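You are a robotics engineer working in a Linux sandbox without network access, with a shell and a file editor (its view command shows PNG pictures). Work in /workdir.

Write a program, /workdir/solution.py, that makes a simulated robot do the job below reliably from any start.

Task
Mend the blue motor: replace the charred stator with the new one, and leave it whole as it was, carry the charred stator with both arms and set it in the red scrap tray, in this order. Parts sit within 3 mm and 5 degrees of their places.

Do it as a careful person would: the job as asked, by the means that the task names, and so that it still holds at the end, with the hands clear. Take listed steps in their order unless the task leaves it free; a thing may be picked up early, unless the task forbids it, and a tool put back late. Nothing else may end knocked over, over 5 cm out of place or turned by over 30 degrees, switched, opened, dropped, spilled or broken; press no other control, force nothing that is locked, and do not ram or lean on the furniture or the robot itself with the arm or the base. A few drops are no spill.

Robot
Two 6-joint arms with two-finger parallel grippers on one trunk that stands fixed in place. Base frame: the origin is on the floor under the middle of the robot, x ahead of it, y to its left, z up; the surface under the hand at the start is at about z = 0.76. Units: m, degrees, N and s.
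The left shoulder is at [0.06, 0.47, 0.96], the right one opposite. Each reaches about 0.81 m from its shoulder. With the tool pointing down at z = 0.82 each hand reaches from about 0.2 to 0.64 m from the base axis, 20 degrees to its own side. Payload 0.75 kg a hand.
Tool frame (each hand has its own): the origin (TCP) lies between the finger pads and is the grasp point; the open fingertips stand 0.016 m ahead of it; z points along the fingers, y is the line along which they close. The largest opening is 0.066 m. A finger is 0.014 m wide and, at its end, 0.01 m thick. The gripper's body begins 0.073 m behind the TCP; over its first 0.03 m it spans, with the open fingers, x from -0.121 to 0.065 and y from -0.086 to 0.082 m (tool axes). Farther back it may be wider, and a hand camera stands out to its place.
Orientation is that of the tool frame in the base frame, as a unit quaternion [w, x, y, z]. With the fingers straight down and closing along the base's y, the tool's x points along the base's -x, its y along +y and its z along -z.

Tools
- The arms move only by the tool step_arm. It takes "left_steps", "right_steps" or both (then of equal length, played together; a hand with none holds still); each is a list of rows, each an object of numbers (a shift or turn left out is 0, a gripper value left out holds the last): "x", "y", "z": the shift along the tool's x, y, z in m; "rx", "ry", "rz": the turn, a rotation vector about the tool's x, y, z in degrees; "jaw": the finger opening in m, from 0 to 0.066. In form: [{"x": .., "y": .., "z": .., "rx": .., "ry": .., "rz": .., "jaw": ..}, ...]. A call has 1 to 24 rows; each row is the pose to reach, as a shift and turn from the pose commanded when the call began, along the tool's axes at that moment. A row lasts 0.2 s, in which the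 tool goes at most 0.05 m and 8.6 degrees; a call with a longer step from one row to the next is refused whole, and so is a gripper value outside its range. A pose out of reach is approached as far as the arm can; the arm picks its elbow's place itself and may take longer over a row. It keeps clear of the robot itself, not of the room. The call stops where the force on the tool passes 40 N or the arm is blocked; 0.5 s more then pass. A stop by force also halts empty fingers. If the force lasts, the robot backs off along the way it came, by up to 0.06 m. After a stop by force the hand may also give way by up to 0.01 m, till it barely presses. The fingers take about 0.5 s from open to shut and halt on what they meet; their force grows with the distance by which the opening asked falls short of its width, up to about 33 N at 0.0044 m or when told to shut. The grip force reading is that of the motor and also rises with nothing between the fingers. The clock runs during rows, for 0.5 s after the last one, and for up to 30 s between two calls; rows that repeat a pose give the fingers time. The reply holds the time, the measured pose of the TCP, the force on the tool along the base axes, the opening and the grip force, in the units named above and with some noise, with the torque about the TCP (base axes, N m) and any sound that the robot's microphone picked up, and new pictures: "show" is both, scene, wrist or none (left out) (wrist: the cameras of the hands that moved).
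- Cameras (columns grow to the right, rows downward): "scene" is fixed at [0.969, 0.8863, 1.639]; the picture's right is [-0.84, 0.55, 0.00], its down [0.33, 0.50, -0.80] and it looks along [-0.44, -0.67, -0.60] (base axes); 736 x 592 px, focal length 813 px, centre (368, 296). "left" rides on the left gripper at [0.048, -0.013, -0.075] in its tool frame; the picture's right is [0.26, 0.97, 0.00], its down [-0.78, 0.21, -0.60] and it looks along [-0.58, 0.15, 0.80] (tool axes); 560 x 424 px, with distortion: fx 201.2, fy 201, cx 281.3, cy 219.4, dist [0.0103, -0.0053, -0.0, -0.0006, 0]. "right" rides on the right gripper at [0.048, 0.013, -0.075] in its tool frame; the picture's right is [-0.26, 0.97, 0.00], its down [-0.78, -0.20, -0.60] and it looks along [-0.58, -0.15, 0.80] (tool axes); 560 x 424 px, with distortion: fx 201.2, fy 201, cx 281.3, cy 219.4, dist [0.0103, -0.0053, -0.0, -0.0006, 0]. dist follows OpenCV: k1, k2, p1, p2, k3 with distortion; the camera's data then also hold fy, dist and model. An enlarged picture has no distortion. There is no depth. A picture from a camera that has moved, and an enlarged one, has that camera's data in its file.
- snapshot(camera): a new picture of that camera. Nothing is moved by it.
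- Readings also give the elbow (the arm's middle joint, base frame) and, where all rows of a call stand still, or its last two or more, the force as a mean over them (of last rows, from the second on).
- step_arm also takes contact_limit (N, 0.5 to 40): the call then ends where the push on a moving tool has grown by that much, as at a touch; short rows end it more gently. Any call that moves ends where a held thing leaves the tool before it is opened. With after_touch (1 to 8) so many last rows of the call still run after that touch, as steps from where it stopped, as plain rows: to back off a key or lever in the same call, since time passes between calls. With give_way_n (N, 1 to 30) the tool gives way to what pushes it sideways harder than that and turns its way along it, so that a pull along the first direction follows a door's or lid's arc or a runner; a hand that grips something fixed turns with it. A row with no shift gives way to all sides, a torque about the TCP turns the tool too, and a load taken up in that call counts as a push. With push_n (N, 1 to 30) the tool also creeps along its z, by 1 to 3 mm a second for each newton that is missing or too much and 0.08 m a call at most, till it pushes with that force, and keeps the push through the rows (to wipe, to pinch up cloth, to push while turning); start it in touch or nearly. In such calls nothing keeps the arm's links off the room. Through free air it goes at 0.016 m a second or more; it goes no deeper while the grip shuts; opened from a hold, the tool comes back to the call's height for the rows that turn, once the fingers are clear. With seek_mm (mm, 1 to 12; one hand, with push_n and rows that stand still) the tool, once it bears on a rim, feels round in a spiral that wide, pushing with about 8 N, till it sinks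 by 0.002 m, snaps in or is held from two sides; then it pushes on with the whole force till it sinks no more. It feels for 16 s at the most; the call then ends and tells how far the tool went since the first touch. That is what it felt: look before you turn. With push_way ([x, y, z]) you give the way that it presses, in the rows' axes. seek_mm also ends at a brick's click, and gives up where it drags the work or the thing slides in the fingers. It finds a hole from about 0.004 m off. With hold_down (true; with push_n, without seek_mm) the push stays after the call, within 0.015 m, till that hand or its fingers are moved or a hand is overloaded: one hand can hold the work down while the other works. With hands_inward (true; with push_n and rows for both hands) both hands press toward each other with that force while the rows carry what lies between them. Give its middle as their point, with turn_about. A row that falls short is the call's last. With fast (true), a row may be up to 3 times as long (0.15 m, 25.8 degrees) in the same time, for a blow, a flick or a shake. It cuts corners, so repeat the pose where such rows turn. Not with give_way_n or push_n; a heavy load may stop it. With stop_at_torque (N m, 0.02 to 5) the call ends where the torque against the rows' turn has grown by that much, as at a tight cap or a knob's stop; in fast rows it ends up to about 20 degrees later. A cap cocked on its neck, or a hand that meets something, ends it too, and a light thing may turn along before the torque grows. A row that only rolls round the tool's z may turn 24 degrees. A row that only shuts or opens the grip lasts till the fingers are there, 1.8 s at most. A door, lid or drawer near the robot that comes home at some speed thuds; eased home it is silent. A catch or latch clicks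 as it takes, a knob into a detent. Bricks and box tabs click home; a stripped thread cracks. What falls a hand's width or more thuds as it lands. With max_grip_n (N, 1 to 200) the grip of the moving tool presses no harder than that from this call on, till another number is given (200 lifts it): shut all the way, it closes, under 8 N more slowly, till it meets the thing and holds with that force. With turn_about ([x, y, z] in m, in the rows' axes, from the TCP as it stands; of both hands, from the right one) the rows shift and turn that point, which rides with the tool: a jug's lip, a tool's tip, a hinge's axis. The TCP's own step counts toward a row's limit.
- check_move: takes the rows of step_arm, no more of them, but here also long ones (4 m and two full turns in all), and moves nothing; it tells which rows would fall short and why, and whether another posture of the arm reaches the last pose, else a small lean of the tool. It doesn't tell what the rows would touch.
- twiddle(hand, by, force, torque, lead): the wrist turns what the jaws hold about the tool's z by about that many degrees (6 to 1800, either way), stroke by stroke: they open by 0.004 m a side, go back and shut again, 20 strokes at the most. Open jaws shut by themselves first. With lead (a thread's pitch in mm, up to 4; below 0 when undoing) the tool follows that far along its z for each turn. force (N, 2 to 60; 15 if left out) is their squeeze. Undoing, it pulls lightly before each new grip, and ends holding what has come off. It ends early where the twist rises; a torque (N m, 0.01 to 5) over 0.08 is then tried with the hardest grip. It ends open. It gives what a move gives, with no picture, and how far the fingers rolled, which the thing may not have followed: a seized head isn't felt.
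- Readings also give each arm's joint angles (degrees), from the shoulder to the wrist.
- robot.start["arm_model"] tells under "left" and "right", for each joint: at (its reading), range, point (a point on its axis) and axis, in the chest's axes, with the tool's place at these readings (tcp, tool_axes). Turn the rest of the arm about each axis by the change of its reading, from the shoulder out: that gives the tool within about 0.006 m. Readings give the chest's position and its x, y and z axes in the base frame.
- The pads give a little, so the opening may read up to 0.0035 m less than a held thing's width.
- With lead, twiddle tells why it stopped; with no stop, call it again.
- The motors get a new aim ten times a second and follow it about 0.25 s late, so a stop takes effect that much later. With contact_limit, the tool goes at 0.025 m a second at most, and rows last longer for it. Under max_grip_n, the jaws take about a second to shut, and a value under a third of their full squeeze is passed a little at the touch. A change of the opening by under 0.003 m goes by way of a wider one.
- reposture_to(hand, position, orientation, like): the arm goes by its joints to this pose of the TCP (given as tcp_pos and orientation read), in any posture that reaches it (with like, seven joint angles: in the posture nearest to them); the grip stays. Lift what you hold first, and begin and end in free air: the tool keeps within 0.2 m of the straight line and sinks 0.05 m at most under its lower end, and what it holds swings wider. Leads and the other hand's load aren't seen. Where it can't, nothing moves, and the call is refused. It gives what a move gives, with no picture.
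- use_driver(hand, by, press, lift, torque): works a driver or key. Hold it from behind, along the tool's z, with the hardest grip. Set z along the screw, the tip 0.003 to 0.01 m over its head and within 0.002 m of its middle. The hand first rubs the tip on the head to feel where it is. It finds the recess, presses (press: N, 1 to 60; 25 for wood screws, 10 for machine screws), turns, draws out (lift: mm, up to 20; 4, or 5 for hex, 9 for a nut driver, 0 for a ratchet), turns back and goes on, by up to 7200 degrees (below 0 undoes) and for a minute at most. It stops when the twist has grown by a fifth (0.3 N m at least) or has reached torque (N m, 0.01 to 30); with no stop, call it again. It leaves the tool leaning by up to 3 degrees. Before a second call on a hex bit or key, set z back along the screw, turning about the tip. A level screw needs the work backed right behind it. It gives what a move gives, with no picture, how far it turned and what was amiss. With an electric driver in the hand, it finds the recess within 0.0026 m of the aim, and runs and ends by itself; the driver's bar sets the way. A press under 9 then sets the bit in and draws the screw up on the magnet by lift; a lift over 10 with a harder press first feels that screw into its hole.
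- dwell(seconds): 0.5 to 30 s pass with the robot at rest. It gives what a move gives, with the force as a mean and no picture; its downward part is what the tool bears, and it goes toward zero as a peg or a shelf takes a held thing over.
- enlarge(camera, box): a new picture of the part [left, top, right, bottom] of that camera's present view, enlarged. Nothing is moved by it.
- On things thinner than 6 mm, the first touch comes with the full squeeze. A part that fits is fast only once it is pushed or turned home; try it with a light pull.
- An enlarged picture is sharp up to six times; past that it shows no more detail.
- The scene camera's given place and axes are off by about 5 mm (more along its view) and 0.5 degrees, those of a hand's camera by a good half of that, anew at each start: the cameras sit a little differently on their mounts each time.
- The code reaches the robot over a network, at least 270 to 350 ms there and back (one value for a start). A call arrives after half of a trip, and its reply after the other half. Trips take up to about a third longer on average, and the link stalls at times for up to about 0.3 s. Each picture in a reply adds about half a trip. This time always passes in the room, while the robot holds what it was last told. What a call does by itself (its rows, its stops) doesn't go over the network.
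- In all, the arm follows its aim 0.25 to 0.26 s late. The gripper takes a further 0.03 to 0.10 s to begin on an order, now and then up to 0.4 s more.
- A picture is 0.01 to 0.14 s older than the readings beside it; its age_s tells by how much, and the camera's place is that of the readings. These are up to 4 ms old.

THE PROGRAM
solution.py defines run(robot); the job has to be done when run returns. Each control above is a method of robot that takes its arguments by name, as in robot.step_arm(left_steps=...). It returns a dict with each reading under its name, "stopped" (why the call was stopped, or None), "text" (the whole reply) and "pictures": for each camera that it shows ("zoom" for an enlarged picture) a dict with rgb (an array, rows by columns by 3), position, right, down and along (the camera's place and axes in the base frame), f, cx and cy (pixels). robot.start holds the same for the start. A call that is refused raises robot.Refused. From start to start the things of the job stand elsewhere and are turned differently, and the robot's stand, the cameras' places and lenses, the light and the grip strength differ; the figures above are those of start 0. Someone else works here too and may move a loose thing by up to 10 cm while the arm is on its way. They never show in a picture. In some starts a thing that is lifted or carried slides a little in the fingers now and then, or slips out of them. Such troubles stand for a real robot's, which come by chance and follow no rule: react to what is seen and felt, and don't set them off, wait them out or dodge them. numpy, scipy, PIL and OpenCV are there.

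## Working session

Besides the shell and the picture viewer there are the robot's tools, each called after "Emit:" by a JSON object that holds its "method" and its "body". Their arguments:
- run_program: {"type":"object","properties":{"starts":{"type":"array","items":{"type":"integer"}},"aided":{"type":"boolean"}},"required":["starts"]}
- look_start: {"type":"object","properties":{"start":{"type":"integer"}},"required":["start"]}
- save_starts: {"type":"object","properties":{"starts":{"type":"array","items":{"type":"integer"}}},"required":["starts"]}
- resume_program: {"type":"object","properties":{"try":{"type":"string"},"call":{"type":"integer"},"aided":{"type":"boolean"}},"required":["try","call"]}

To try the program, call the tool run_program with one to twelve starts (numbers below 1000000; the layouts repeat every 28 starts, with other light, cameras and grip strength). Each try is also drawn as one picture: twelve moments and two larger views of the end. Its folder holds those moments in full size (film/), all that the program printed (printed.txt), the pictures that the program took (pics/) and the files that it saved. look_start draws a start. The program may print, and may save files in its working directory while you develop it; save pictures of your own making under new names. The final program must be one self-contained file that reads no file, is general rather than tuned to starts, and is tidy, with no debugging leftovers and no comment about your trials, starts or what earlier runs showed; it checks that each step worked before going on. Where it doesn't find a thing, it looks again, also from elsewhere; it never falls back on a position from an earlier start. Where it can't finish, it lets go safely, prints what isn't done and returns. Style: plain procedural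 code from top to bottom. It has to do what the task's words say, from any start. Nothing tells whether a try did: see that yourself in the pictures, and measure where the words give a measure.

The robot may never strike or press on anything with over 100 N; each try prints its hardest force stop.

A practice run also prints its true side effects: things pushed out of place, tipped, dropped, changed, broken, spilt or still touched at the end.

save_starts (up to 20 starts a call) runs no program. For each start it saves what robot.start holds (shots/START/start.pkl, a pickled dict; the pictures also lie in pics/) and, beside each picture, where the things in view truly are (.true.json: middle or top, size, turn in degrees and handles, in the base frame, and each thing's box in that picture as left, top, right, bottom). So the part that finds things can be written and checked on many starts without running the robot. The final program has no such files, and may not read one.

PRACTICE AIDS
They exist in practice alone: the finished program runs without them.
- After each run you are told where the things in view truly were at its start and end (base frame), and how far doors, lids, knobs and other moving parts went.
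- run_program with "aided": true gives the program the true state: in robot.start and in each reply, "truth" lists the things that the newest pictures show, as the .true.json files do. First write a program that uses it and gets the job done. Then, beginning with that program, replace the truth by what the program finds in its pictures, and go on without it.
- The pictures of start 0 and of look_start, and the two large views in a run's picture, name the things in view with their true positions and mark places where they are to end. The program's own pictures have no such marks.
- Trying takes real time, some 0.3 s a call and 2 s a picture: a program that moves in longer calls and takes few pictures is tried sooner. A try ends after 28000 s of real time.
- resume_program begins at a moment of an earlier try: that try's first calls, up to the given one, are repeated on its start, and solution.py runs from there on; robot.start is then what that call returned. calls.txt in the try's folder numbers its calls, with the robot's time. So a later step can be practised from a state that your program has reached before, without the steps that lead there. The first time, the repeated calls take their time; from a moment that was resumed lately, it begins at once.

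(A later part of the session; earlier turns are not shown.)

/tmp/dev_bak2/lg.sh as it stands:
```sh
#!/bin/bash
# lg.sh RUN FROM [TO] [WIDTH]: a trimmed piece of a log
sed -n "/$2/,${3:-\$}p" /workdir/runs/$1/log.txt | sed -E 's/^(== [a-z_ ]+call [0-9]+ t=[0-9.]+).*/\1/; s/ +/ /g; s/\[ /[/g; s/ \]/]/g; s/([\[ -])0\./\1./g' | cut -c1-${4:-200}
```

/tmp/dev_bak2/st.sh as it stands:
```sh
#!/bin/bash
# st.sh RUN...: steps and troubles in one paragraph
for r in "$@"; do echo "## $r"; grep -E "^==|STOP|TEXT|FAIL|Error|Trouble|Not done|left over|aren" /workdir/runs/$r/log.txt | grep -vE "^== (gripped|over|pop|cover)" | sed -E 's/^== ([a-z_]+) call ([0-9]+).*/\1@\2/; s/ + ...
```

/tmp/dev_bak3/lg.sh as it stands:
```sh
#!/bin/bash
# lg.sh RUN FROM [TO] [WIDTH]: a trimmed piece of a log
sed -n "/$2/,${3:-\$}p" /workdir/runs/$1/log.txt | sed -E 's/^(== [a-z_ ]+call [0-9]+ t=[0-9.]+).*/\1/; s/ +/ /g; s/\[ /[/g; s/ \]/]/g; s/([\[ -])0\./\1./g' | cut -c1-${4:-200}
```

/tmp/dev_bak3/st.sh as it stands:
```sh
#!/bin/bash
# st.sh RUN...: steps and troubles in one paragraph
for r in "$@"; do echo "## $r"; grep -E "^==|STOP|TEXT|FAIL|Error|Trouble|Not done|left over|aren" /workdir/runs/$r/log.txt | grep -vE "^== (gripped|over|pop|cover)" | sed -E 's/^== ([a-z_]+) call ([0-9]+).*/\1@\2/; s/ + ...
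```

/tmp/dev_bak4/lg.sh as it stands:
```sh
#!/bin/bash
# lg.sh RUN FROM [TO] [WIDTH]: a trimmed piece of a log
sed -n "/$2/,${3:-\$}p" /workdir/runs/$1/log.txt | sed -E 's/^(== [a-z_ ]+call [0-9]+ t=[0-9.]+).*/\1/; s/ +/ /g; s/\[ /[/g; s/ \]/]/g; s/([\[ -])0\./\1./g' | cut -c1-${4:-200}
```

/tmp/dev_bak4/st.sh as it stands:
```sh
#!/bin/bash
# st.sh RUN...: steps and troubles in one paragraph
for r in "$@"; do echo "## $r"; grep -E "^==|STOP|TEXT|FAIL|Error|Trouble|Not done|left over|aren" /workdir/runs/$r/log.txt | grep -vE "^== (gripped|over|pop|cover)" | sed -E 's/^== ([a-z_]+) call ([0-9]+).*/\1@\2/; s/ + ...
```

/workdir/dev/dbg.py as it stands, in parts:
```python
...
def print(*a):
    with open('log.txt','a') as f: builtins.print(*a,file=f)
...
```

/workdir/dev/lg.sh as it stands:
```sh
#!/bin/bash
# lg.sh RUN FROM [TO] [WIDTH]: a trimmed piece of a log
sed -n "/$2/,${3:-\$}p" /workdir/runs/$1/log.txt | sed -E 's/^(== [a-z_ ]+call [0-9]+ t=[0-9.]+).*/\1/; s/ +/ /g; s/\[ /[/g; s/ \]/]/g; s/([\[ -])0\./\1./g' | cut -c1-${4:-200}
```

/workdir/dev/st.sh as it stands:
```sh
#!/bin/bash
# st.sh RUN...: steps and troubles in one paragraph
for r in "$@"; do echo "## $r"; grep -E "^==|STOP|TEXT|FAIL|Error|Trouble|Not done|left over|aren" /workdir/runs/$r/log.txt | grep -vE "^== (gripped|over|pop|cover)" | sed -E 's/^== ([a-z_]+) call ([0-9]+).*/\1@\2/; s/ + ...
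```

```bash
cd /workdir; dev/st.sh $(ls runs | grep ^043) | sed -E 's/(^|;)([a-z_]+)@([0-9]+)/\1\2@\3/g' | python3 -c "
import sys,re
for l in sys.stdin:
    if l.startswith('##'): print(l.strip()); continue
    out=[];last=None;n=0
    for it in l.strip().split(';'):
        m=re.match(r'([a-z_]+)@(\d+)',it)
        if m:
            if m[1]==last: out.append('+'+m[2])
            else: out.append('| '+m[1][:9]+'@'+m[2])
            last=m[1]
        elif 'heard: pop' in it or 'heard: snap' in it or 'left over' in it: continue
        else: out.append('['+it.strip()[:90]+']')
    print(' '.join(out))
" | tee /dev/null; cat > dev/s2.sh <<'E'
#!/bin/bash
# s2.sh PREFIX: compact steps and troubles
cd /workdir; dev/st.sh $(ls runs | grep ^$1) | python3 -c "
import sys,re
for l in sys.stdin:
    if l.startswith('##'): print(l.strip(),end=' '); continue
    out=[];last=None;n=0;tr=False
    for it in l.strip().split(';'):
        m=re.match(r'([a-z_]+)@(\d+)',it)
        if m:
            if m[1]==last:
                n+=1
                if n==2 and not tr: out.append('|'+m[1][:9]); tr=True
                if n>=2: out.append('+'+m[2])
            else: n=0;tr=False
            last=m[1];at=m[2]
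        elif 'heard: pop' in it or 'heard: snap' in it or 'left over' in it or not it.strip(): continue
        else:
            if not tr: out.append('|'+last[:9]+'@'+at); tr=True
            out.append('['+it.strip()[:70]+']')
    print(' '.join(out),'END',last,at)
"
E
chmod +x dev/s2.sh
```

```text
## 043_start12
| get_beari@0 | clear_tra@20 +35 | push_rest@38 +55 | open_moto@58 [STOP 143.1 stopped in row 4 (right hand): the held thing left the tool] [the commanded pose is now the measured one] [Trouble: the cover slipped out of the fingers] +98 | take_out_@102 +140 | put_in_ne@145 +194 | turn_new@200 | close_mot@232 +293 | motor_hom@296 +318 | clear_res@321 +337 | make_way@340 +370 | fetch_tra@375 +390 | scrap_cha@393 +431 | tray_home@437 +452 | rest_home@455 +471 | end@474 []
## 043_start18
| get_beari@0 | clear_tra@20 | push_rest@22 | open_moto@23 +66 | take_out_@70 +108 | put_in_ne@113 +152 | turn_new@158 | close_mot@190 [STOP 338.7 stopped in row 7 (right hand): the held thing left the tool] [the commanded pose is now the measured one] [Trouble: the cover slipped out of the fingers] +217 +273 | motor_hom@276 +302 | clear_res@305 +321 | make_way@324 +354 | fetch_tra@359 +374 | scrap_cha@377 +416 | tray_home@422 +439 | rest_home@442 | end@443 []
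## 043_start24
| get_beari@0 | clear_tra@20 +35 | push_rest@38 +59 | open_moto@62 +100 | take_out_@104 +143 | put_in_ne@148 +201 | turn_new@207 | close_mot@237 [Trouble: the right hand doesn't see the cover] +252 [STOP 467.4 stopped in row 6 (right hand): the held thing left the tool] [the commanded pose is now the measured one] [Trouble: the cover slipped out of the fingers] +286 [Trouble: the right hand doesn't see the cover] +312 [Trouble: the cover isn't seen] +325 [Trouble: the cover isn't seen] +337 [Trouble: the right hand doesn't see the cover] +361 [Trouble: the right hand doesn't see the cover] +389 [Trouble: the right hand doesn't see the cover] | end@425 [Not done: closing the motor, putting the motor back, making room in front of the stator re] []
## 043_start25
| get_beari@0 | clear_tra@20 | push_rest@22 +42 | open_moto@45 [Trouble: the fingers slide up the cover's hub] +86 +128 | take_out_@132 +170 | put_in_ne@175 +223 | turn_new@229 | close_mot@251 +299 | motor_hom@302 +324 | clear_res@327 +343 | make_way@346 +376 | fetch_tra@381 +396 | scrap_cha@399 +437 | tray_home@443 +459 | rest_home@462 +477 | end@480 []
## 043_start26
| get_beari@0 | clear_tra@20 +35 | push_rest@38 +53 | open_moto@56 +97 | take_out_@101 +138 | put_in_ne@143 +183 | turn_new@189 | close_mot@222 [STOP 388.9 stopped in row 1 (right hand): the force on the tool passed its limit at 40 N (] [the commanded pose i] [Trouble: the cover isn't seen in the hand] +263 [Trouble: the right hand doesn't see the cover] +276 +326 | motor_hom@329 +355 | clear_res@358 +374 | make_way@377 +408 [STOP 736.4 stopped in row 8 (right hand): the force on the tool passed its limit at 40 N (] [the commanded pose i] +448 | fetch_tra@453 +468 | scrap_cha@471 +509 | tray_home@515 +531 | rest_home@534 +550 | end@553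 []
## 043_start28
| get_beari@0 | clear_tra@20 | push_rest@22 +37 | open_moto@40 +82 | take_out_@86 +124 | put_in_ne@129 +169 | turn_new@175 | close_mot@194 +248 | motor_hom@251 +278 | clear_res@281 +298 | make_way@301 +331 | fetch_tra@336 +352 | scrap_cha@355 +393 | tray_home@399 +413 | rest_home@416 +431 | end@434 []
## 043_start3
| get_beari@0 | clear_tra@20 | push_rest@22 +39 | open_moto@42 +90 | take_out_@94 +138 | put_in_ne@143 +190 | turn_new@196 | close_mot@226 +276 | motor_hom@279 +304 | clear_res@307 +323 | make_way@326 +356 | fetch_tra@361 +377 | scrap_cha@380 +420 | tray_home@426 +442 | rest_home@445 +462 | end@465 []
## 043_start33
| get_beari@0 | clear_tra@20 +35 | push_rest@38 +55 | open_moto@58 [Trouble: the fingers slide up the cover's hub] +99 [Trouble: the fingers slide up the cover's hub] +134 +177 | take_out_@181 +224 | put_in_ne@229 +269 | turn_new@275 | close_mot@294 +347 | motor_hom@350 +369 | clear_res@372 +393 | make_way@396 +430 | fetch_tra@435 +450 | scrap_cha@453 +494 | tray_home@500 +515 | rest_home@518 +535 | end@538 []
## 043_start49
| get_beari@0 | clear_tra@21 +36 | push_rest@39 +58 +79 +100 | open_moto@103 [Trouble: the fingers slide up the cover's hub] +146 [Trouble: the fingers slide up the cover's hub] +186 +229 | take_out_@233 +285 | put_in_ne@290 +342 | turn_new@348 | close_mot@369 +437 | motor_hom@440 +464 | clear_res@467 +483 | make_way@486 +517 | fetch_tra@522 +537 | scrap_cha@540 [Trouble: the charred stator doesn't come up] +585 +631 | tray_home@637 +653 | rest_home@656 +673 | end@676 []
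## 043_start71
| get_beari@0 | clear_tra@20 +35 | push_rest@38 +56 | open_moto@59 +103 | take_out_@107 +150 | put_in_ne@155 +201 | turn_new@207 | close_mot@226 +280 | motor_hom@283 +308 | clear_res@311 +334 | make_way@337 +369 | fetch_tra@374 +388 | scrap_cha@391 +436 | tray_home@442 [left hand out of reach, approached as far as the arm can: row 1 (row 1: the arm can't take] [short by 0.0 m and 3.0 degree] +457 | rest_home@460 +477 | end@480 []
## 043_start72
| get_beari@0 | clear_tra@20 +34 | push_rest@37 +58 +79 +101 | open_moto@104 +149 | take_out_@153 +194 | put_in_ne@199 [STOP 379.3 stopped in row 10 (left hand): the force on the tool passed its limit at 40 N (] [the commanded pose i] +257 +299 | turn_new@305 | close_mot@337 +394 | motor_hom@397 +419 | clear_res@422 [STOP 684.5 stopped in row 3 (left hand): the force on the tool passed its limit at 40 N (t] [the commanded pose is] [Trouble: a hand met something (stopped in row 3 (left hand): the force on the tool passed ] [th] +431 [STOP 702.6 stopped in row 3 (left hand): the force on the tool passed its limit at 40 N (t] [the commanded pose is] [Trouble: a hand met something (stopped in row 3 (left hand): the force on the tool passed ] [th] +442 [STOP 720.0 stopped in row 3 (left hand): the force on the tool passed its limit at 40 N (t] [the commanded pose is] [Trouble: a hand met something (stopped in row 3 (left hand): the force on the tool passed ] [th] +453 [STOP 737.6 stopped in row 3 (left hand): the force on the tool passed its limit at 40 N (t] [the commanded pose is] [Trouble: a hand met something (stopped in row 3 (left hand): the force on the tool passed ] [th] +464 [STOP 755.0 stopped in row 3 (left hand): the force on the tool passed its limit at 40 N (t] [the commanded pose is] [Trouble: a hand met something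 (stopped in row 3 (left hand): the force on the tool passed ] [th] +475 [STOP 775.1 stopped in row 4 (left hand): the force on the tool passed its limit at 40 N (t] [the commanded pose is] [Trouble: a hand met something (stopped in row 4 (left hand): the force on the tool passed ] [th] +488 | make_way@491 +526 | fetch_tra@531 +545 | scrap_cha@548 [right hand out of reach, approached as far as the arm can: row 2 (row 2: joint 2 at its en] [short by 0.004 m and 0.0 degrees)] [Trouble: the arms don't reach that far with the charred stator] +590 | tray_home@596 +614 | rest_home@617 +637 | end@640 []
## 043_start76
| get_beari@0 | clear_tra@20 +35 | push_rest@38 +59 | open_moto@62 +108 | take_out_@112 +152 | put_in_ne@157 +204 | turn_new@210 | close_mot@231 +283 | motor_hom@286 +310 | clear_res@313 +329 | make_way@332 +362 | fetch_tra@367 +382 | scrap_cha@385 +427 | tray_home@433 +447 | rest_home@450 +469 | end@472 []
```

```bash
cd /workdir && dev/lg.sh 043_start24 "== close_motor" "/== end/" 170 | sed -E 's/ \| bott.*//' | head -75
```

```text
== close_motor call 237 t=387.3
 V 51 c240 scene housing 1.30 [.4306 -.1484 .7619] lean [.1 -.1]
 FOUND housing [.4293 -.1502 .76] y-97.0 t0.2 T bott [.428 -.154 .76] y-97 t0
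 V 52 c241 scene cover 1.30 [.5052 -.3777 .7598] lean [.1 -.1]
 FOUND cover [.5053 -.3774 .76] y-102.0 t0.2 T top [.505 -.384 .76] y-103 t0
 V 53 c242 scene stator 1.25 [.4293 -.1512 .7642] lean [.1 -.1]
 FOUND new stator [.4298 -.1504 .765] y-98.2 t0.1 T new [.428 -.154 .7645] y-98 t0
 V 54 c245 hand cover 1.19 [.5053 -.3841 .7597] lean [.4 .4]
 V 55 c247 hand cover 1.20 [.5038 -.3826 .7591] lean [.7 -.5]
 V 56 c249 hand cover .18 [.5171 -.4122 .7623] lean [-1.5 3.4]
Trouble: the right hand doesn't see the cover
== close_motor call 252 t=410.1
 V 57 c255 scene housing 1.29 [.4307 -.1484 .7619] lean [.1 -.1]
 FOUND housing [.4293 -.1502 .76] y-97.0 t0.2 T bott [.428 -.154 .76] y-97 t0
 V 58 c256 scene cover 1.19 [.5539 -.4531 .7638] lean [. -.1]
 FOUND cover [.5517 -.458 .76] y-103.0 t0.1 T top [.551 -.466 .76] y-104 t0
 V 59 c257 scene stator 1.28 [.4296 -.1507 .7646] lean [.1 -.1]
 FOUND new stator [.4299 -.1503 .765] y-98.4 t0.1 T new [.428 -.154 .7645] y-98 t0
 V 60 c260 hand cover 1.21 [.5474 -.4696 .7603] lean [1.5 1.2]
 V 61 c262 hand cover 1.20 [.5506 -.4638 .7592] lean [.7 -.4]
 V 62 c264 hand cover 1.15 [.552 -.4651 .7592] lean [. -.4]
down r t=429.5 p=[.5542 -.4656 .8076] a=[-4 -3 -34] F=[2 -1 2] o=0.0555 lag=[2 1 2] w=56
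down r t=430.8 p=[.5549 -.4656 .8068] a=[-4 -3 -34] F=[-4 -1 12] o=0.0559 lag=[1 2 -3] w=55
down r t=432.0 p=[.5572 -.4653 .8068] a=[-5 -3 -34] F=[-2 -1 20] o=0.056 lag=[-2 3 -9] w=55
hub r t=433.8 p=[.5589 -.4646 .8075] a=[-6 -3 -33] F=[1 0 20] o=0.043 lag=[-4 2 -10] w=54 20.9
== cover gripped call 269 t=433.8
 g 270 [.5374 -.4573 .7754] r F[2 0 -9] lag[10 2 25] o42.6 T top [.542 -.465 .775] y-101 t1
 g 271 [.5491 -.4564 .7989] r F[6 0 -8] lag[9 0 24] o42.6 T top [.556 -.464 .799] y-101 t4
 g 272 [.5503 -.4561 .8197] r F[1 0 -9] lag[9 -1 27] o42.6 T top [.557 -.464 .82] y-101 t3
 g 273 [.5528 -.4572 .8401] r F[1 0 -8] lag[8 -1 28] o42.6 T top [.559 -.465 .84] y-101 t3
 g 274 [.5539 -.4587 .8616] r F[4 -1 -7] lag[6 0 26] o42.6 T top [.56 -.467 .862] y-102 t4
 g 275 [.5528 -.4585 .882] r F[2 0 -8] lag[5 0 28] o42.6 T top [.559 -.467 .882] y-101 t4
 g 276 [.5534 -.4584 .9027] r F[1 0 -8] lag[4 0 27] o42.6 T top [.56 -.466 .903] y-101 t4
 g 277 [.5538 -.4584 .9251] r F[2 1 -8] lag[2 0 26] o42.6 T top [.56 -.466 .925] y-101 t3
 g 279 [.4406 -.1823 .9405] r F[-8 -6 -6] lag[4 3 11] o42.3 T top [.447 -.188 .932] y-93 t4
 g 280 [.4313 -.1505 .9365] r F[-8 -6 -5] lag[2 3 11] o42.3 T top [.436 -.157 .928] y-94 t3
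 g 281 [.4306 -.1474 .9259] r F[0 1 0] lag[1 0 6] o42.3 T top [.436 -.152 .918] y-94 t4
== cover over call 281 t=463.7
 V 63 c282 scene cover 1.18 [.4397 -.1469 .9184] lean [-2.1 -2.7]
 FOUND cover [.446 -.1384 .9259] y-94.9 t3.4 T top [.436 -.152 .917] y-94 t4
 hub [.4445 -.1401 .9259]
 STOP 467.4 stopped in row 6 (right hand): the held thing left the tool; the commanded pose is now the measured one
 g 283 [.4332 -.1503 .9166] r F[0 0 1] lag[0 0 0] o0.0 T top [.424 -.163 .87] y-96 t4
Trouble: the cover slipped out of the fingers
== close_motor call 286 t=472.6
 V 64 c288 scene housing 1.13 [.4308 -.1484 .7619] lean [.1 -.1]
 FOUND housing [.4294 -.1502 .76] y-96.5 t0.1 T bott [.428 -.154 .76] y-97 t0
 V 65 c289 scene cover .67 .66 .66 [.4212 -.1627 .7692] lean [-. -.]
 FOUND cover [.4146 -.1716 .76] y-90.5 t0.0 T top [.426 -.159 .87] y-96 t17
 V 66 c290 scene stator .45 .47 .45 [.4288 -.151 .7638] lean [-. .]
 V 67 c290 scene stator .40 .36 .45 [.4304 -.1409 .7681] lean [.9 -3.8]
 V 68 c292 scene stator 1.14 [.4339 .0805 .7605] lean [.1 -.1]
 V 69 c293 scene stator .41 .40 .43 [.4306 -.1487 .7663] lean [. .]
 V 70 c293 scene stator .39 .45 .42 [.437 -.1397 .7714] lean [-1.7 -2.9]
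 V 71 c294 scene stator .26 [.5488 .0094 .7631] lean [. .]
 V 72 c294 scene stator .26 [.5642 .0041 .7647] lean [-15.6 5.2]
 V 73 c296 scene stator 1.12 [.434 .0806 .7606] lean [.1 -.1]
 V 74 c297 scene stator .43 .42 .45 [.4301 -.1494 .7656] lean [. .]
 V 75 c297 scene stator .45 .44 .48 [.4328 -.1375 .7711] lean [.5 -4.4]
 V 76 c298 scene stator .25 [.5501 .0112 .7649] lean [-. -.]
 V 77 c298 scene stator .20 [.5689 .0073 .7662] lean [-19.6 4.4]
 V 78 c299 hand stator 1.04 [.4705 -.211 .7669] lean [.1 .2]
 FOUND new stator [.4717 -.2146 .765] y-98.3 t0.0 T new [.428 -.154 .7645] y-98 t0
 V 79 c300 scene stator .34 [.4876 -.1701 .7352] lean [-. .]
 V 80 c300 scene stator .37 .35 .43 [.4352 -.1523 .7537] lean [-8.7 -7.3]
 V 81 c302 scene stator 1.11 [.4334 .0799 .7597] lean [. -.1]
 V 82 c303 scene stator .42 .42 .43 [.4271 -.1536 .7612] lean [. .]
 V 83 c303 scene stator .33 [.4357 -.1469 .7633] lean [-3.5 -3.1]
 V 84 c304 scene stator .26 [.547 .0073 .7605] lean [. .]
 V 85 c304 scene stator .26 [.5461 .007 .7602] lean [.5 -.1]
 V 86 c306 scene stator 1.15 [.4335 .0801 .76] lean [.1 -.1]
 V 87 c307 scene stator .41 .41 .40 [.4279 -.1526 .7623] lean [-. .]
 V 88 c307 scene stator .38 .40 .39 [.432 -.1475 .7625] lean [-2.9 -3.9]
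 V 89 c308 scene stator .27 [.5434 .0045 .7568] lean [. .]
 V 90 c308 scene stator .29 [.5469 .0047 .7603] lean [-2.4 2.5]
```

```bash
cd /workdir && dev/lg.sh 043_start26 "== close_motor" "/== motor_home/" 170 | sed -E 's/ \| bott.*//' | head -48
```

```text
== close_motor call 222 t=364.7
 V 51 c225 scene housing 1.21 [.4359 -.1563 .7655] lean [.2 .]
 FOUND housing [.4299 -.1536 .76] y-100.5 t0.2 T bott [.429 -.155 .76] y-100 t0
 V 52 c226 scene cover 1.27 [.5061 -.3791 .7649] lean [.2 .]
 FOUND cover [.5014 -.3787 .76] y-103.5 t0.2 T top [.5 -.381 .76] y-104 t0
 V 53 c227 scene stator 1.28 [.4306 -.1536 .7651] lean [. .1]
 FOUND new stator [.4305 -.1536 .765] y-94.4 t0.1 T new [.429 -.154 .7645] y-100 t0
 V 54 c230 hand cover 1.25 [.499 -.3824 .7619] lean [.4 .6]
 V 55 c232 hand cover 1.26 [.5001 -.3795 .7613] lean [.1 -.2]
 V 56 c234 hand cover 1.23 [.5002 -.3804 .7607] lean [. -.3]
down r t=385.1 p=[.5017 -.3798 .8068] a=[-4 -2 -26] F=[1 0 3] o=0.0554 lag=[2 0 2] w=48
down r t=386.3 p=[.5041 -.3797 .8062] a=[-5 -2 -26] F=[0 0 16] o=0.0558 lag=[0 1 -4] w=48
down r t=387.6 p=[.5044 -.3797 .8062] a=[-6 -2 -26] F=[-2 -2 23] o=0.056 lag=[-2 1 -10] w=47
 STOP 388.9 stopped in row 1 (right hand): the force on the tool passed its limit at 40 N (the readings are from after the stop); the commanded pose is now the measured o
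hub r t=388.9 p=[.5061 -.3793 .8074] a=[-6 -2 -25] F=[5 2 0] o=0.0447 lag=[0 0 0] w=46 4.8
== cover gripped call 239 t=388.9
 g 240 [.4966 -.3802 .7962] r F[1 0 -5] lag[5 2 12] o43.6 T top [.503 -.379 .76] y-104 t0
 g 241 [.5003 -.3796 .8328] r F[0 0 -4] lag[4 2 11] o43.6 T top [.503 -.379 .76] y-104 t0
 g 242 [.5019 -.3785 .8694] r F[1 0 -5] lag[4 1 11] o43.6 T top [.503 -.379 .76] y-104 t0
 g 243 [.5022 -.3785 .9052] r F[0 0 -5] lag[3 1 12] o43.6 T top [.503 -.379 .76] y-104 t0
 g 244 [.503 -.3778 .9293] r F[1 0 -5] lag[2 1 11] o43.6 T top [.503 -.379 .76] y-104 t0
 g 245 [.4302 -.1556 .9356] r F[-8 -6 -2] lag[2 3 1] o43.6 T top [.503 -.379 .76] y-104 t0
 g 246 [.4305 -.1524 .923] r F[-6 -5 -2] lag[2 1 -1] o43.6 T top [.503 -.379 .76] y-104 t0
== cover over call 246 t=410.5
 V 57 c247 scene cover .20 [.4612 -.1101 .9156] lean [-3.8 -2.2]
Trouble: the cover isn't seen in the hand
 g 248 [.4318 -.1516 .9153] r F[1 1 3] lag[1 1 -5] o43.6 T top [.503 -.379 .76] y-104 t0
 g 249 [.4316 -.1522 .903] r F[1 2 4] lag[0 1 -5] o43.6 T top [.503 -.379 .76] y-104 t0
 g 250 [.4318 -.1525 .8908] r F[2 0 4] lag[-1 1 -5] o43.6 T top [.503 -.379 .76] y-104 t0
 g 251 [.4312 -.1526 .8786] r F[2 0 3] lag[-1 1 -4] o43.6 T top [.503 -.379 .76] y-104 t0
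 g 252 [.4303 -.1528 .866] r F[0 0 3] lag[-1 1 -4] o43.6 T top [.503 -.379 .76] y-104 t0
 g 253 [.4307 -.1523 .8543] r F[1 0 3] lag[-1 1 -4] o43.6 T top [.503 -.379 .76] y-104 t0
 g 254 [.4313 -.1517 .8429] r F[-1 0 2] lag[-2 0 -5] o43.6 T top [.503 -.379 .76] y-104 t0
 g 255 [.4306 -.1523 .8306] r F[2 1 3] lag[-2 0 -4] o43.6 T top [.503 -.379 .76] y-104 t0
 g 256 [.4308 -.1518 .8183] r F[1 2 4] lag[-2 0 -4] o43.6 T top [.503 -.379 .76] y-104 t0
 g 257 [.4304 -.152 .8071] r F[1 1 3] lag[-2 0 -5] o43.6 T top [.503 -.379 .76] y-104 t0
 g 258 [.4305 -.153 .7958] r F[1 1 3] lag[-2 0 -6] o43.6 T top [.503 -.379 .76] y-104 t0
 g 259 [.4321 -.1515 .7911] r F[-6 -6 14] lag[-4 -1 -13] o43.6 T top [.503 -.379 .76] y-104 t0
 g 260 [.4356 -.1486 .7916] r F[-5 -4 24] lag[-8 -4 -25] o43.6 T top [.503 -.379 .76] y-104 t0
== close_motor call 263 t=441.2
 V 58 c266 scene housing 1.15 [.4352 -.1559 .765] lean [.1 -.]
 FOUND housing [.4297 -.1534 .76] y-100.5 t0.1 T bott [.429 -.154 .76] y-100 t0
 V 59 c267 scene cover .63 .64 .63 [.4195 -.1484 .7698] lean [-. .]
 FOUND cover [.4084 -.1435 .76] y-100.5 t0.0 T top [.503 -.379 .76] y-104 t0
 V 60 c268 scene stator 1.26 [.431 -.1534 .7651] lean [. .1]
 FOUND new stator [.4309 -.1534 .765] y-94.3 t0.1 T new [.429 -.154 .7645] y-100 t0
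 V 61 c271 hand cover .92 .92 .76 [.4407 -.1516 .7545] lean [-2.2 1.2]
 V 62 c273 hand cover .31 [.4296 -.1469 .7535] lean [.4 -.]
```

```bash
cd /workdir && dev/lg.sh 043_start72 "== clear_rest" "/== make_way/" 150 | head -22; dev/lg.sh 043_start72 "== clear_rest" "/== make_way/" 150 | tail -12; echo; dev/lg.sh 043_start72 "== put_in_new" "/== turn_new/" 170 | grep -v "^ V" | awk '/== put_in_new/{n++} n==1 || /FOUND/' | cut -c1-170
```

```text
== clear_rest call 422 t=674.6
 V 85 c423 scene rest 1.17 [.617 .0215 .7574] lean [. .]
 FOUND rest [.6186 .0187 .76] y110.1 t0.0 T rest [.619 .024 .76] y-71 t0
 V 86 c426 hand rest 1.40 [.612 .0177 .7561] lean [.9 -.]
 STOP 684.5 stopped in row 3 (left hand): the force on the tool passed its limit at 40 N (the readings are from after the stop); the commanded pose is
Trouble: a hand met something (stopped in row 3 (left hand): the force on the tool passed its limit at 40 N (the readings are from after the stop); th
== clear_rest call 431 t=688.9
 V 87 c434 scene rest 1.16 [.6172 .0211 .7578] lean [. .]
 FOUND rest [.6186 .0187 .76] y110.1 t0.0 T rest [.619 .024 .76] y-71 t0
 V 88 c437 hand rest 1.36 [.6147 .0231 .7547] lean [.4 -1.4]
 STOP 702.6 stopped in row 3 (left hand): the force on the tool passed its limit at 40 N (the readings are from after the stop); the commanded pose is
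Trouble: a hand met something (stopped in row 3 (left hand): the force on the tool passed its limit at 40 N (the readings are from after the stop); th
== clear_rest call 442 t=706.9
 V 89 c445 scene rest 1.16 [.6172 .0212 .7578] lean [. .]
 FOUND rest [.6186 .0187 .76] y110.1 t0.0 T rest [.619 .024 .76] y-71 t0
 V 90 c448 hand rest 1.33 [.6148 .0228 .7545] lean [.3 -1.5]
 STOP 720.0 stopped in row 3 (left hand): the force on the tool passed its limit at 40 N (the readings are from after the stop); the commanded pose is
Trouble: a hand met something (stopped in row 3 (left hand): the force on the tool passed its limit at 40 N (the readings are from after the stop); th
== clear_rest call 453 t=724.3
 V 91 c456 scene rest 1.16 [.6172 .0212 .7578] lean [. .]
 FOUND rest [.6186 .0187 .76] y110.1 t0.0 T rest [.619 .024 .76] y-71 t0
 V 92 c459 hand rest 1.31 [.6153 .0231 .7542] lean [.4 -1.4]
Trouble: a hand met something (stopped in row 3 (left hand): the force on the tool passed its limit at 40 N (the readings are from after the stop); th
== clear_rest call 475 t=759.2
 V 95 c478 scene rest 1.16 [.6177 .0205 .7577] lean [. .]
 FOUND rest [.6191 .018 .76] y110.5 t0.0 T rest [.62 .024 .76] y-70 t0
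 V 96 c481 hand rest 1.31 [.6153 .0224 .7545] lean [.4 -1.4]
 V 97 c483 hand rest 1.24 [.6248 .0071 .7568] lean [.2 -.]
 STOP 775.1 stopped in row 4 (left hand): the force on the tool passed its limit at 40 N (the readings are from after the stop); the commanded pose is
Trouble: a hand met something (stopped in row 4 (left hand): the force on the tool passed its limit at 40 N (the readings are from after the stop); th
== clear_rest call 488 t=780.0
 V 98 c491 scene rest 1.13 [.6581 -.0165 .7531] lean [. -.]
 FOUND rest [.6618 -.0235 .76] y126.2 t0.1 T rest [.662 -.018 .76] y-55 t0
== make_way call 491 t=784.5

== put_in_new call 199 t=326.1
 FOUND housing [.5176 -.1194 .76] y-110.5 t0.1 T bott [.516 -.113 .76] y-111 t0
 FOUND new stator [.6328 .0305 .781] y122.8 t0.1 T new [.633 .037 .7805] y-71 t0
at shaft l t=349.9 p=[.6298 .035 .8994] a=[-57 1 1] F=[9 -7 -4] o=0.0402 lag=[1 -3 33] w=15 [.6308 .0333 .9064]
at shaft r t=349.9 p=[.6468 .0232 .8625] a=[-76 0 0] F=[7 4 0] o=0.0395 lag=[2 1 20] w=-9 [.6475 .0223 .8655]
== gripped call 218 t=351.1
draw near [.6328 .0305 .781] [.6168 .0205 .781]
 g 219 [.6238 .0232 .7813] l F[11 -8 0] lag[0 -3 30] o14.3 r F[14 13 0] lag[0 1 18] o14.6 T new [.624 .03 .7815] y-72 t1 | bott [.516 -.113 .76] y-111 t0
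 g 220 [.6187 .0214 .7813] l F[13 -9 0] lag[0 -3 30] o14.3 r F[13 11 0] lag[1 1 18] o14.6 T new [.619 .028 .7805] y-72 t1 | bott [.516 -.113 .76] y-111 t0
 g 221 [.6154 .0219 .7823] l F[-5 5 -10] lag[6 -7 51] o14.3 r F[9 6 -5] lag[8 -2 39] o14.6 T new [.616 .027 .7815] y-72 t1 | bott [.516 -.113 .76] y-111 t0
 g 222 [.6208 .0186 .7912] l F[-10 8 -10] lag[7 -7 45] o14.3 r F[4 4 -3] lag[8 -1 33] o14.6 T new [.621 .024 .7905] y-73 t1 | bott [.516 -.113 .76] y-111 t0
 g 223 [.6259 .0159 .8012] l F[-14 12 -10] lag[6 -7 44] o14.3 r F[2 4 -3] lag[7 -2 32] o14.6 T new [.626 .021 .8005] y-73 t1 | bott [.516 -.113 .76] y-111 t0
 g 224 [.6303 .0138 .8109] l F[-15 12 -11] lag[5 -8 44] o14.2 r F[0 1 -4] lag[7 -3 32] o14.6 T new [.63 .019 .8105] y-73 t1 | bott [.516 -.113 .76] y-111 t0
 g 225 [.6349 .0095 .8206] l F[-14 12 -10] lag[3 -7 44] o14.2 r F[6 6 -3] lag[6 -2 32] o14.6 T new [.635 .015 .8205] y-73 t0 | bott [.516 -.113 .76] y-111 t0
 g 226 [.6381 .0067 .8258] l F[-15 14 -12] lag[2 -7 44] o14.2 r F[4 4 -3] lag[6 -3 33] o14.6 T new [.638 .012 .8255] y-73 t0 | bott [.516 -.113 .76] y-111 t0
 g 227 [.6203 -.0236 .8255] l F[-16 13 -12] lag[1 -7 43] o14.2 r F[9 8 -4] lag[3 -1 31] o14.6 T new [.621 -.018 .8255] y-76 t1 | bott [.516 -.113 .76] y-111 t0
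 g 228 [.6005 -.052 .8269] l F[-4 5 -8] lag[0 -7 40] o14.3 r F[8 6 -5] lag[2 0 28] o14.5 T new [.601 -.046 .8265] y-79 t1 | bott [.516 -.113 .76] y-111 t0
 g 229 [.5778 -.0783 .824] l F[-11 13 -8] lag[1 -8 40] o14.3 r F[7 6 -6] lag[3 0 28] o14.5 T new [.577 -.072 .8235] y-81 t1 | bott [.516 -.113 .76] y-111 t0
 g 230 [.5549 -.1067 .825] l F[-15 17 -10] lag[2 -5 40] o14.2 r F[7 5 -5] lag[2 1 26] o14.5 T new [.553 -.102 .8225] y-84 t1 | bott [.516 -.113 .76] y-111 t0
 STOP 379.3 stopped in row 10 (left hand): the force on the tool passed its limit at 40 N (the readings are from after the stop); the commanded pose is now the measured o
 g 231 [.529 -.1197 .7987] l F[-1 1 -4] lag[0 0 0] o14.3 r F[-3 -2 -2] lag[0 0 0] o14.5 T new [.526 -.114 .7955] y-85 t2 | bott [.516 -.113 .76] y-111 t0
 g 232 [.5295 -.1207 .8038] l F[-7 10 -7] lag[3 -2 17] o14.3 r F[7 5 -10] lag[2 -2 17] o14.5 T new [.527 -.115 .8005] y-86 t1 | bott [.516 -.113 .76] y-111 t0
 g 233 [.5339 -.1252 .8253] l F[-13 18 -8] lag[2 -2 14] o14.3 r F[7 5 -8] lag[0 -2 13] o14.5 T new [.532 -.12 .8215] y-86 t1 | bott [.516 -.113 .76] y-111 t0
 g 234 [.5173 -.1214 .8101] l F[16 -22 -5] lag[2 0 30] o14.3 r F[8 6 -15] lag[1 1 25] o14.5 T new [.514 -.117 .8035] y-86 t2 | bott [.516 -.113 .76] y-111 t0
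 g 235 [.5184 -.1231 .8266] l F[-4 2 -8] lag[4 -1 26] o14.3 r F[7 8 -12] lag[2 -2 20] o14.5 T new [.516 -.118 .8205] y-86 t1 | bott [.516 -.113 .76] y-111 t0
 g 236 [.5178 -.1222 .8269] l F[13 -18 -4] lag[4 2 23] o14.3 r F[3 3 -10] lag[2 1 17] o14.5 T new [.515 -.117 .8205] y-86 t0 | bott [.516 -.113 .76] y-111 t0
== over call 236 t=388.2
 g 237 [.5173 -.1216 .8252] l F[6 -6 -4] lag[4 3 13] o14.3 r F[-4 -3 -3] lag[2 3 7] o14.5 T new [.515 -.116 .8185] y-86 t1 | bott [.516 -.113 .76] y-111 t0
 g 238 [.5252 -.1187 .8298] l F[-13 15 -7] lag[4 1 8] o14.3 r F[-5 -4 -2] lag[2 -1 2] o14.5 T new [.523 -.113 .8235] y-86 t1 | bott [.516 -.113 .76] y-111 t0
 g 239 [.5226 -.1158 .8225] l F[13 -17 -2] lag[4 3 15] o14.3 r F[-5 -3 -5] lag[2 2 9] o14.5 T new [.52 -.111 .8155] y-85 t1 | bott [.516 -.113 .76] y-111 t0
 g 240 [.5194 -.1125 .8222] l F[11 -16 -2] lag[2 2 16] o14.3 r F[2 1 -7] lag[0 1 10] o14.5 T new [.517 -.107 .8155] y-85 t1 | bott [.516 -.113 .76] y-111 t0
 g 241 [.5129 -.1138 .8162] l F[11 -18 -4] lag[3 1 22] o14.3 r F[5 4 -11] lag[1 1 16] o14.5 T new [.51 -.109 .8095] y-86 t1 | bott [.516 -.113 .76] y-111 t0
 g 243 [.5175 -.1188 .8188] l F[-8 11 -5] lag[5 -1 7] o14.3 r F[-3 -2 -1] lag[3 -2 1] o14.5 T new [.515 -.114 .8125] y-86 t0 | bott [.516 -.113 .76] y-111 t0
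 g 244 [.5254 -.1204 .8184] l F[-12 15 -6] lag[5 0 8] o14.3 r F[-6 -5 -2] lag[3 0 2] o14.5 T new [.523 -.115 .8115] y-86 t0 | bott [.516 -.113 .76] y-111 t0
 g 245 [.523 -.1181 .8097] l F[13 -16 -2] lag[5 3 16] o14.3 r F[-5 -5 -5] lag[3 3 10] o14.5 T new [.521 -.113 .8035] y-86 t1 | bott [.516 -.113 .76] y-111 t0
 g 247 [.5219 -.1183 .8095] l F[0 0 -2] lag[2 0 10] o14.3 r F[-2 0 -6] lag[0 0 4] o14.5 T new [.52 -.113 .8025] y-86 t0 | bott [.516 -.113 .76] y-111 t0
 g 248 [.5212 -.1174 .8068] l F[-12 14 -5] lag[3 -1 7] o14.3 r F[-4 -2 0] lag[2 -1 1] o14.5 T new [.519 -.112 .8005] y-86 t1 | bott [.516 -.113 .76] y-111 t0
 g 249 [.5227 -.1179 .8021] l F[-8 10 -4] lag[3 -1 6] o14.3 r F[-5 -3 -1] lag[1 -1 0] o14.5 T new [.52 -.113 .7955] y-86 t1 | bott [.516 -.113 .76] y-111 t0
 g 250 [.5236 -.1193 .7979] l F[0 0 -3] lag[2 0 4] o14.3 r F[-2 -2 0] lag[0 0 -2] o14.5 T new [.521 -.114 .7915] y-86 t1 | bott [.516 -.113 .76] y-111 t0
 g 251 [.5227 -.1182 .791] l F[-8 9 -5] lag[2 0 5] o14.3 r F[-5 -3 0] lag[0 0 -1] o14.5 T new [.52 -.113 .7845] y-86 t1 | bott [.517 -.113 .76] y-111 t0
 g 252 [.5222 -.1179 .7859] l F[0 -1 -3] lag[2 -1 4] o14.3 r F[-3 -2 2] lag[0 -1 -2] o14.5 T new [.52 -.112 .7795] y-86 t1 | bott [.517 -.113 .76] y-111 t0
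 g 253 [.5225 -.1188 .7787] l F[0 1 -3] lag[2 0 5] o14.3 r F[-4 -3 2] lag[0 0 -1] o14.5 T new [.52 -.113 .7725] y-86 t1 | bott [.517 -.113 .76] y-111 t0
 g 254 [.5243 -.1185 .7784] l F[3 -4 1] lag[1 0 0] o14.3 r F[-9 -6 5] lag[-2 0 -6] o14.5 T new [.521 -.113 .7715] y-86 t1 | bott [.518 -.113 .76] y-111 t0
 FOUND housing [.5201 -.119 .76] y-110.5 t0.1 T bott [.518 -.113 .76] y-111 t0
 FOUND new stator [.5182 -.1155 .765] y138.9 t8.0 T new [.509 -.11 .7685] y-87 t8
 FOUND housing [.5224 -.1248 .76] y-108.0 t0.1 T bott [.52 -.119 .76] y-109 t0
 FOUND new stator [.5231 -.1252 .765] y138.9 t0.0 T new [.52 -.119 .7645] y-87 t0
```

```bash
cd /workdir && dev/lg.sh 043_start26 "== make_way" "/== fetch_tray/" 140 | grep -v "^ V" | sed -E 's/ \| bott.*//' | sed -n '17,50p'; echo; dev/lg.sh 043_start49 "== scrap_ch" "/== tray_home/" 140 | grep -v "^ V" | sed -E 's/ \| bott.*//' | head -40
```

```text
 g 403 [.4231 -.0228 .7649] l F[-6 6 9] lag[5 6 -7] o17.7 r F[-11 -13 12] lag[-8 11 -3] o14.8 T char [.477 -.036 .7695] y-102 t11
 g 404 [.4232 -.0223 .7626] l F[-4 2 13] lag[5 8 -11] o18.5 r F[-11 -16 13] lag[-9 11 -6] o14.9 T char [.477 -.035 .7675] y-102 t12
 g 405 [.4265 -.0199 .7611] l F[-3 3 15] lag[2 8 -15] o19.1 r F[-10 -16 18] lag[-12 10 -11] o15.3 T char [.481 -.032 .7665] y-102 t13
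== make_way call 408 t=681.5
 FOUND charred stator [.4903 -.0178 .76] y-94.8 t16.4 T char [.478 -.034 .7635] y-102 t16
at shaft l t=713.9 p=[.4685 -.0405 .8887] a=[-51 1 1] F=[-7 8 1] o=0.0404 lag=[4 -2 12] w=10 [.468 -.0396 .889]
at shaft r t=713.9 p=[.4795 -.0377 .8479] a=[-76 2 0] F=[-2 -4 2] o=0.0399 lag=[2 5 11] w=-42 [.4783 -.0372 .85]
== gripped call 428 t=718.3
 g 429 [.4831 -.0213 .7611] l F[1 -4 -5] lag[10 3 28] o17.5 r F[4 4 -7] lag[2 6 28] o14.2 T char [.491 -.027 .7685] y-100 t11
 g 430 [.4851 -.0196 .7705] l F[6 -7 -9] lag[6 -1 38] o14.4 r F[8 8 -15] lag[3 6 39] o14.2 T char [.489 -.029 .7765] y-99 t2
 g 431 [.4846 -.0216 .7772] l F[8 -10 -8] lag[5 -1 41] o14.4 r F[9 8 -14] lag[3 6 42] o14.2 T char [.489 -.031 .7835] y-99 t2
 g 432 [.4839 -.0228 .7867] l F[6 -6 1] lag[5 0 30] o14.3 r F[8 8 -17] lag[4 6 47] o14.2 T char [.487 -.032 .7845] y-100 t1
 g 433 [.4464 -.0215 .7667] l F[9 -13 -6] lag[7 0 48] o14.3 r F[14 16 -30] lag[7 7 65] o14.2 T char [.449 -.031 .7645] y-97 t2
 g 434 [.4465 -.0226 .7762] l F[5 -10 0] lag[8 2 30] o14.3 r F[8 8 -20] lag[6 7 47] o14.2 T char [.45 -.031 .7735] y-97 t2
 g 435 [.4426 -.0195 .7722] l F[-2 0 -4] lag[11 -1 41] o14.3 r F[6 10 -26] lag[10 5 58] o14.2 T char [.445 -.029 .7705] y-97 t2
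 g 436 [.4457 -.0214 .777] l F[-1 -1 -1] lag[11 0 35] o14.3 r F[7 7 -20] lag[9 6 52] o14.2 T char [.449 -.03 .7745] y-97 t2
 g 437 [.4461 -.0214 .7784] l F[1 -2 -3] lag[11 0 38] o14.3 r F[5 8 -24] lag[9 5 55] o14.2 T char [.449 -.03 .7755] y-97 t1
 STOP 736.4 stopped in row 8 (right hand): the force on the tool passed its limit at 40 N (the readings are from after the stop); the comman
 g 438 [.4261 -.0202 .7663] l F[-3 4 0] lag[0 0 0] o14.3 r F[-1 0 -3] lag[0 0 0] o14.2 T char [.428 -.03 .7635] y-96 t2
 g 439 [.4247 -.0203 .765] l F[2 -6 -3] lag[2 0 18] o14.3 r F[6 8 -12] lag[1 0 18] o14.2 T char [.427 -.03 .7625] y-95 t2
 g 440 [.4235 -.0215 .778] l F[1 -5 -4] lag[4 2 23] o14.3 r F[7 10 -16] lag[3 1 23] o14.2 T char [.426 -.031 .7755] y-95 t2
 g 441 [.4244 -.022 .7824] l F[5 -8 -2] lag[5 3 24] o14.3 r F[5 6 -14] lag[4 2 24] o14.2 T char [.427 -.031 .7795] y-95 t2
 g 442 [.4255 -.0216 .7824] l F[2 -5 1] lag[3 4 4] o14.3 r F[-4 -5 0] lag[1 3 4] o14.2 T char [.429 -.03 .7795] y-95 t2
 g 443 [.4247 -.0182 .7671] l F[-1 -1 0] lag[2 2 0] o14.3 r F[-4 -4 1] lag[1 1 1] o14.2 T char [.427 -.027 .7645] y-95 t1
 g 444 [.424 -.0182 .7631] l F[-4 3 0] lag[1 1 -2] o14.3 r F[-4 -4 2] lag[1 0 -2] o14.2 T char [.427 -.027 .7605] y-95 t1
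 g 445 [.4256 -.0192 .763] l F[-4 7 3] lag[-1 1 -8] o14.3 r F[-6 -6 6] lag[-1 -1 -7] o14.2 T char [.428 -.028 .7595] y-95 t1
== make_way call 448 t=753.6
 FOUND charred stator [.4291 -.0285 .76] y-94.8 t0.1 T char [.428 -.029 .7595] y-95 t0
== fetch_tray call 453 t=762.7

== scrap_charred call 540 t=877.9
 FOUND tray [.5004 .1783 .76] y-89.8 t0.1 T red [.502 .181 .7595] y-90 t0
 FOUND charred stator [.4707 -.0198 .76] y-73.5 t0.1 T char [.473 -.02 .7595] y-56 t0
at shaft r t=899.5 p=[.473 -.0191 .8856] a=[-48 -1 -1] F=[-4 -5 2] o=0.0403 lag=[5 4 12] w=10 [.4732 -.018 .8872]
at shaft l t=899.5 p=[.47 -.0223 .8477] a=[-76 0 0] F=[-6 6 3] o=0.0398 lag=[5 -4 11] w=-36 [.4706 -.022 .8478]
== gripped call 555 t=900.8
 g 556 [.4693 -.0204 .7602] l F[3 -5 -10] lag[5 -4 34] o14.5 r F[5 5 -10] lag[6 4 33] o14.5 T char [.472 -.02 .7595] y-56 t0
 g 557 [.4703 -.0199 .7681] l F[6 -9 -12] lag[5 -4 40] o14.5 r F[9 8 -10] lag[6 4 40] o14.5 T char [.473 -.02 .7675] y-56 t0
 g 558 [.4712 -.02 .7746] l F[7 -8 -12] lag[5 -4 42] o14.5 r F[8 8 -11] lag[5 4 41] o14.5 T char [.474 -.02 .7745] y-56 t0
 g 559 [.4704 -.0189 .7854] l F[5 -6 -16] lag[6 -5 46] o14.5 r F[0 2 -5] lag[5 3 29] o15.3 T char [.472 -.019 .7765] y-56 t1
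 g 560 [.4694 -.0196 .7875] l F[8 -10 -18] lag[7 -5 55] o14.5 r F[-1 1 -11] lag[6 3 37] o14.5 T char [.471 -.02 .7785] y-55 t1
 g 561 [.4701 -.0192 .7885] l F[6 -11 -19] lag[7 -5 55] o14.5 r F[5 6 -7] lag[6 3 38] o14.5 T char [.472 -.019 .7795] y-55 t1
 g 562 [.4721 -.0179 .7911] l F[7 -10 -17] lag[5 -7 54] o14.5 r F[8 10 -9] lag[5 1 37] o14.5 T char [.475 -.018 .7825] y-55 t0
 g 563 [.4706 -.019 .7919] l F[5 -7 -17] lag[6 -7 55] o14.5 r F[7 9 -10] lag[5 1 39] o14.5 T char [.473 -.019 .7825] y-55 t0
 g 564 [.4704 -.0195 .7936] l F[4 -4 -17] lag[6 -7 55] o14.5 r F[6 8 -9] lag[6 0 38] o14.5 T char [.473 -.02 .7845] y-55 t0
 g 565 [.4697 -.0207 .7946] l F[3 -5 -18] lag[7 -6 56] o14.5 r F[2 4 -10] lag[6 2 38] o14.5 T char [.472 -.021 .7855] y-55 t1
 g 566 [.4694 -.021 .795] l F[3 -5 -17] lag[8 -5 56] o14.5 r F[3 4 -10] lag[7 2 39] o14.5 T char [.472 -.021 .7865] y-56 t1
 g 567 [.4713 -.0197 .7974] l F[3 -4 -16] lag[7 -6 54] o14.5 r F[6 7 -8] lag[6 2 37] o14.5 T char [.474 -.02 .7885] y-55 t0
 g 568 [.4711 -.0203 .7978] l F[2 -5 -17] lag[7 -5 56] o14.5 r F[2 3 -10] lag[6 3 39] o14.5 T char [.473 -.02 .7885] y-55 t1
 g 569 [.4713 -.0204 .7985] l F[5 -8 -18] lag[6 -5 56] o14.5 r F[1 2 -9] lag[5 3 39] o14.5 T char [.473 -.021 .7895] y-55 t1
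 g 570 [.4714 -.0203 .7997] l F[9 -11 -18] lag[6 -4 55] o14.5 r F[2 4 -10] lag[5 3 38] o14.5 T char [.474 -.02 .7905] y-55 t0
 g 571 [.4711 -.0206 .8005] l F[10 -12 -19] lag[5 -4 56] o14.5 r F[3 3 -11] lag[5 4 39] o14.5 T char [.474 -.021 .7915] y-55 t0
Trouble: the charred stator doesn't come up
 g 572 [.4738 -.0185 .8043] l F[6 -7 -12] lag[2 -5 40] o14.5 r F[4 5 -3] lag[3 2 23] o14.5 T char [.477 -.019 .7955] y-55 t1
 g 573 [.4729 -.0189 .8029] l F[1 -2 -8] lag[2 -7 29] o14.5 r F[1 1 -1] lag[1 1 12] o14.5 T char [.475 -.019 .7935] y-55 t1
 g 574 [.4705 -.02 .7948] l F[-2 2 -3] lag[3 -7 25] o14.5 r F[-2 0 0] lag[2 1 8] o14.5 T char [.473 -.02 .7855] y-55 t1
 g 575 [.4687 -.0196 .7815] l F[-5 5 -3] lag[5 -8 27] o14.5 r F[-2 -2 0] lag[5 0 10] o14.5 T char [.471 -.02 .7725] y-55 t1
 g 576 [.4706 -.0197 .7697] l F[-4 6 -2] lag[5 -9 27] o14.5 r F[0 -1 1] lag[5 0 9] o14.5 T char [.473 -.02 .7605] y-56 t1
 g 577 [.473 -.0205 .7691] l F[-6 8 1] lag[3 -8 21] o14.5 r F[0 -1 4] lag[3 -1 3] o14.5 T char [.476 -.021 .7595] y-55 t0
 g 578 [.4735 -.021 .7689] l F[-6 7 3] lag[1 -8 15] o14.5 r F[-4 -4 8] lag[1 0 -3] o14.5 T char [.476 -.021 .7595] y-55 t1
 g 579 [.4751 -.0214 .769] l F[-8 13 5] lag[-2 -7 9] o14.5 r F[-3 -5 12] lag[-3 1 -9] o14.5 T char [.477 -.022 .7605] y-55 t1
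 g 580 [.4758 -.0214 .7676] l F[-4 6 7] lag[-5 -6 3] o14.5 r F[-5 -6 12] lag[-7 1 -12] o14.4 T char [.477 -.022 .7605] y-55 t1
 g 581 [.4751 -.0217 .7666] l F[-3 5 10] lag[-8 -5 -3] o14.5 r F[0 -1 14] lag[-9 1 -16] o14.4 T char [.477 -.022 .7595] y-55 t1
== scrap_charred call 585 t=944.8
 FOUND tray [.5004 .1783 .76] y-89.8 t0.1 T red [.502 .181 .7595] y-90 t0
 FOUND charred stator [.4735 -.0217 .76] y-73.5 t0.1 T char [.476 -.022 .7595] y-55 t0
at shaft r t=978.6 p=[.4773 -.0172 .8875] a=[-48 -2 -2] F=[-5 -5 1] o=0.0403 lag=[3 2 10] w=10 [.4756 -.0181 .8866]
at shaft l t=978.6 p=[.4726 -.0253 .8468] a=[-76 1 0] F=[-6 6 3] o=0.0405 lag=[5 -2 10] w=-36 [.473 -.0244 .8476]
== gripped call 605 t=979.9
 g 606 [.4709 -.0227 .7601] l F[8 -9 -12] lag[5 -2 33] o14.9 r F[4 5 -8] lag[5 4 32] o14.4 T char [.474 -.022 .7595] y-55 t0
```

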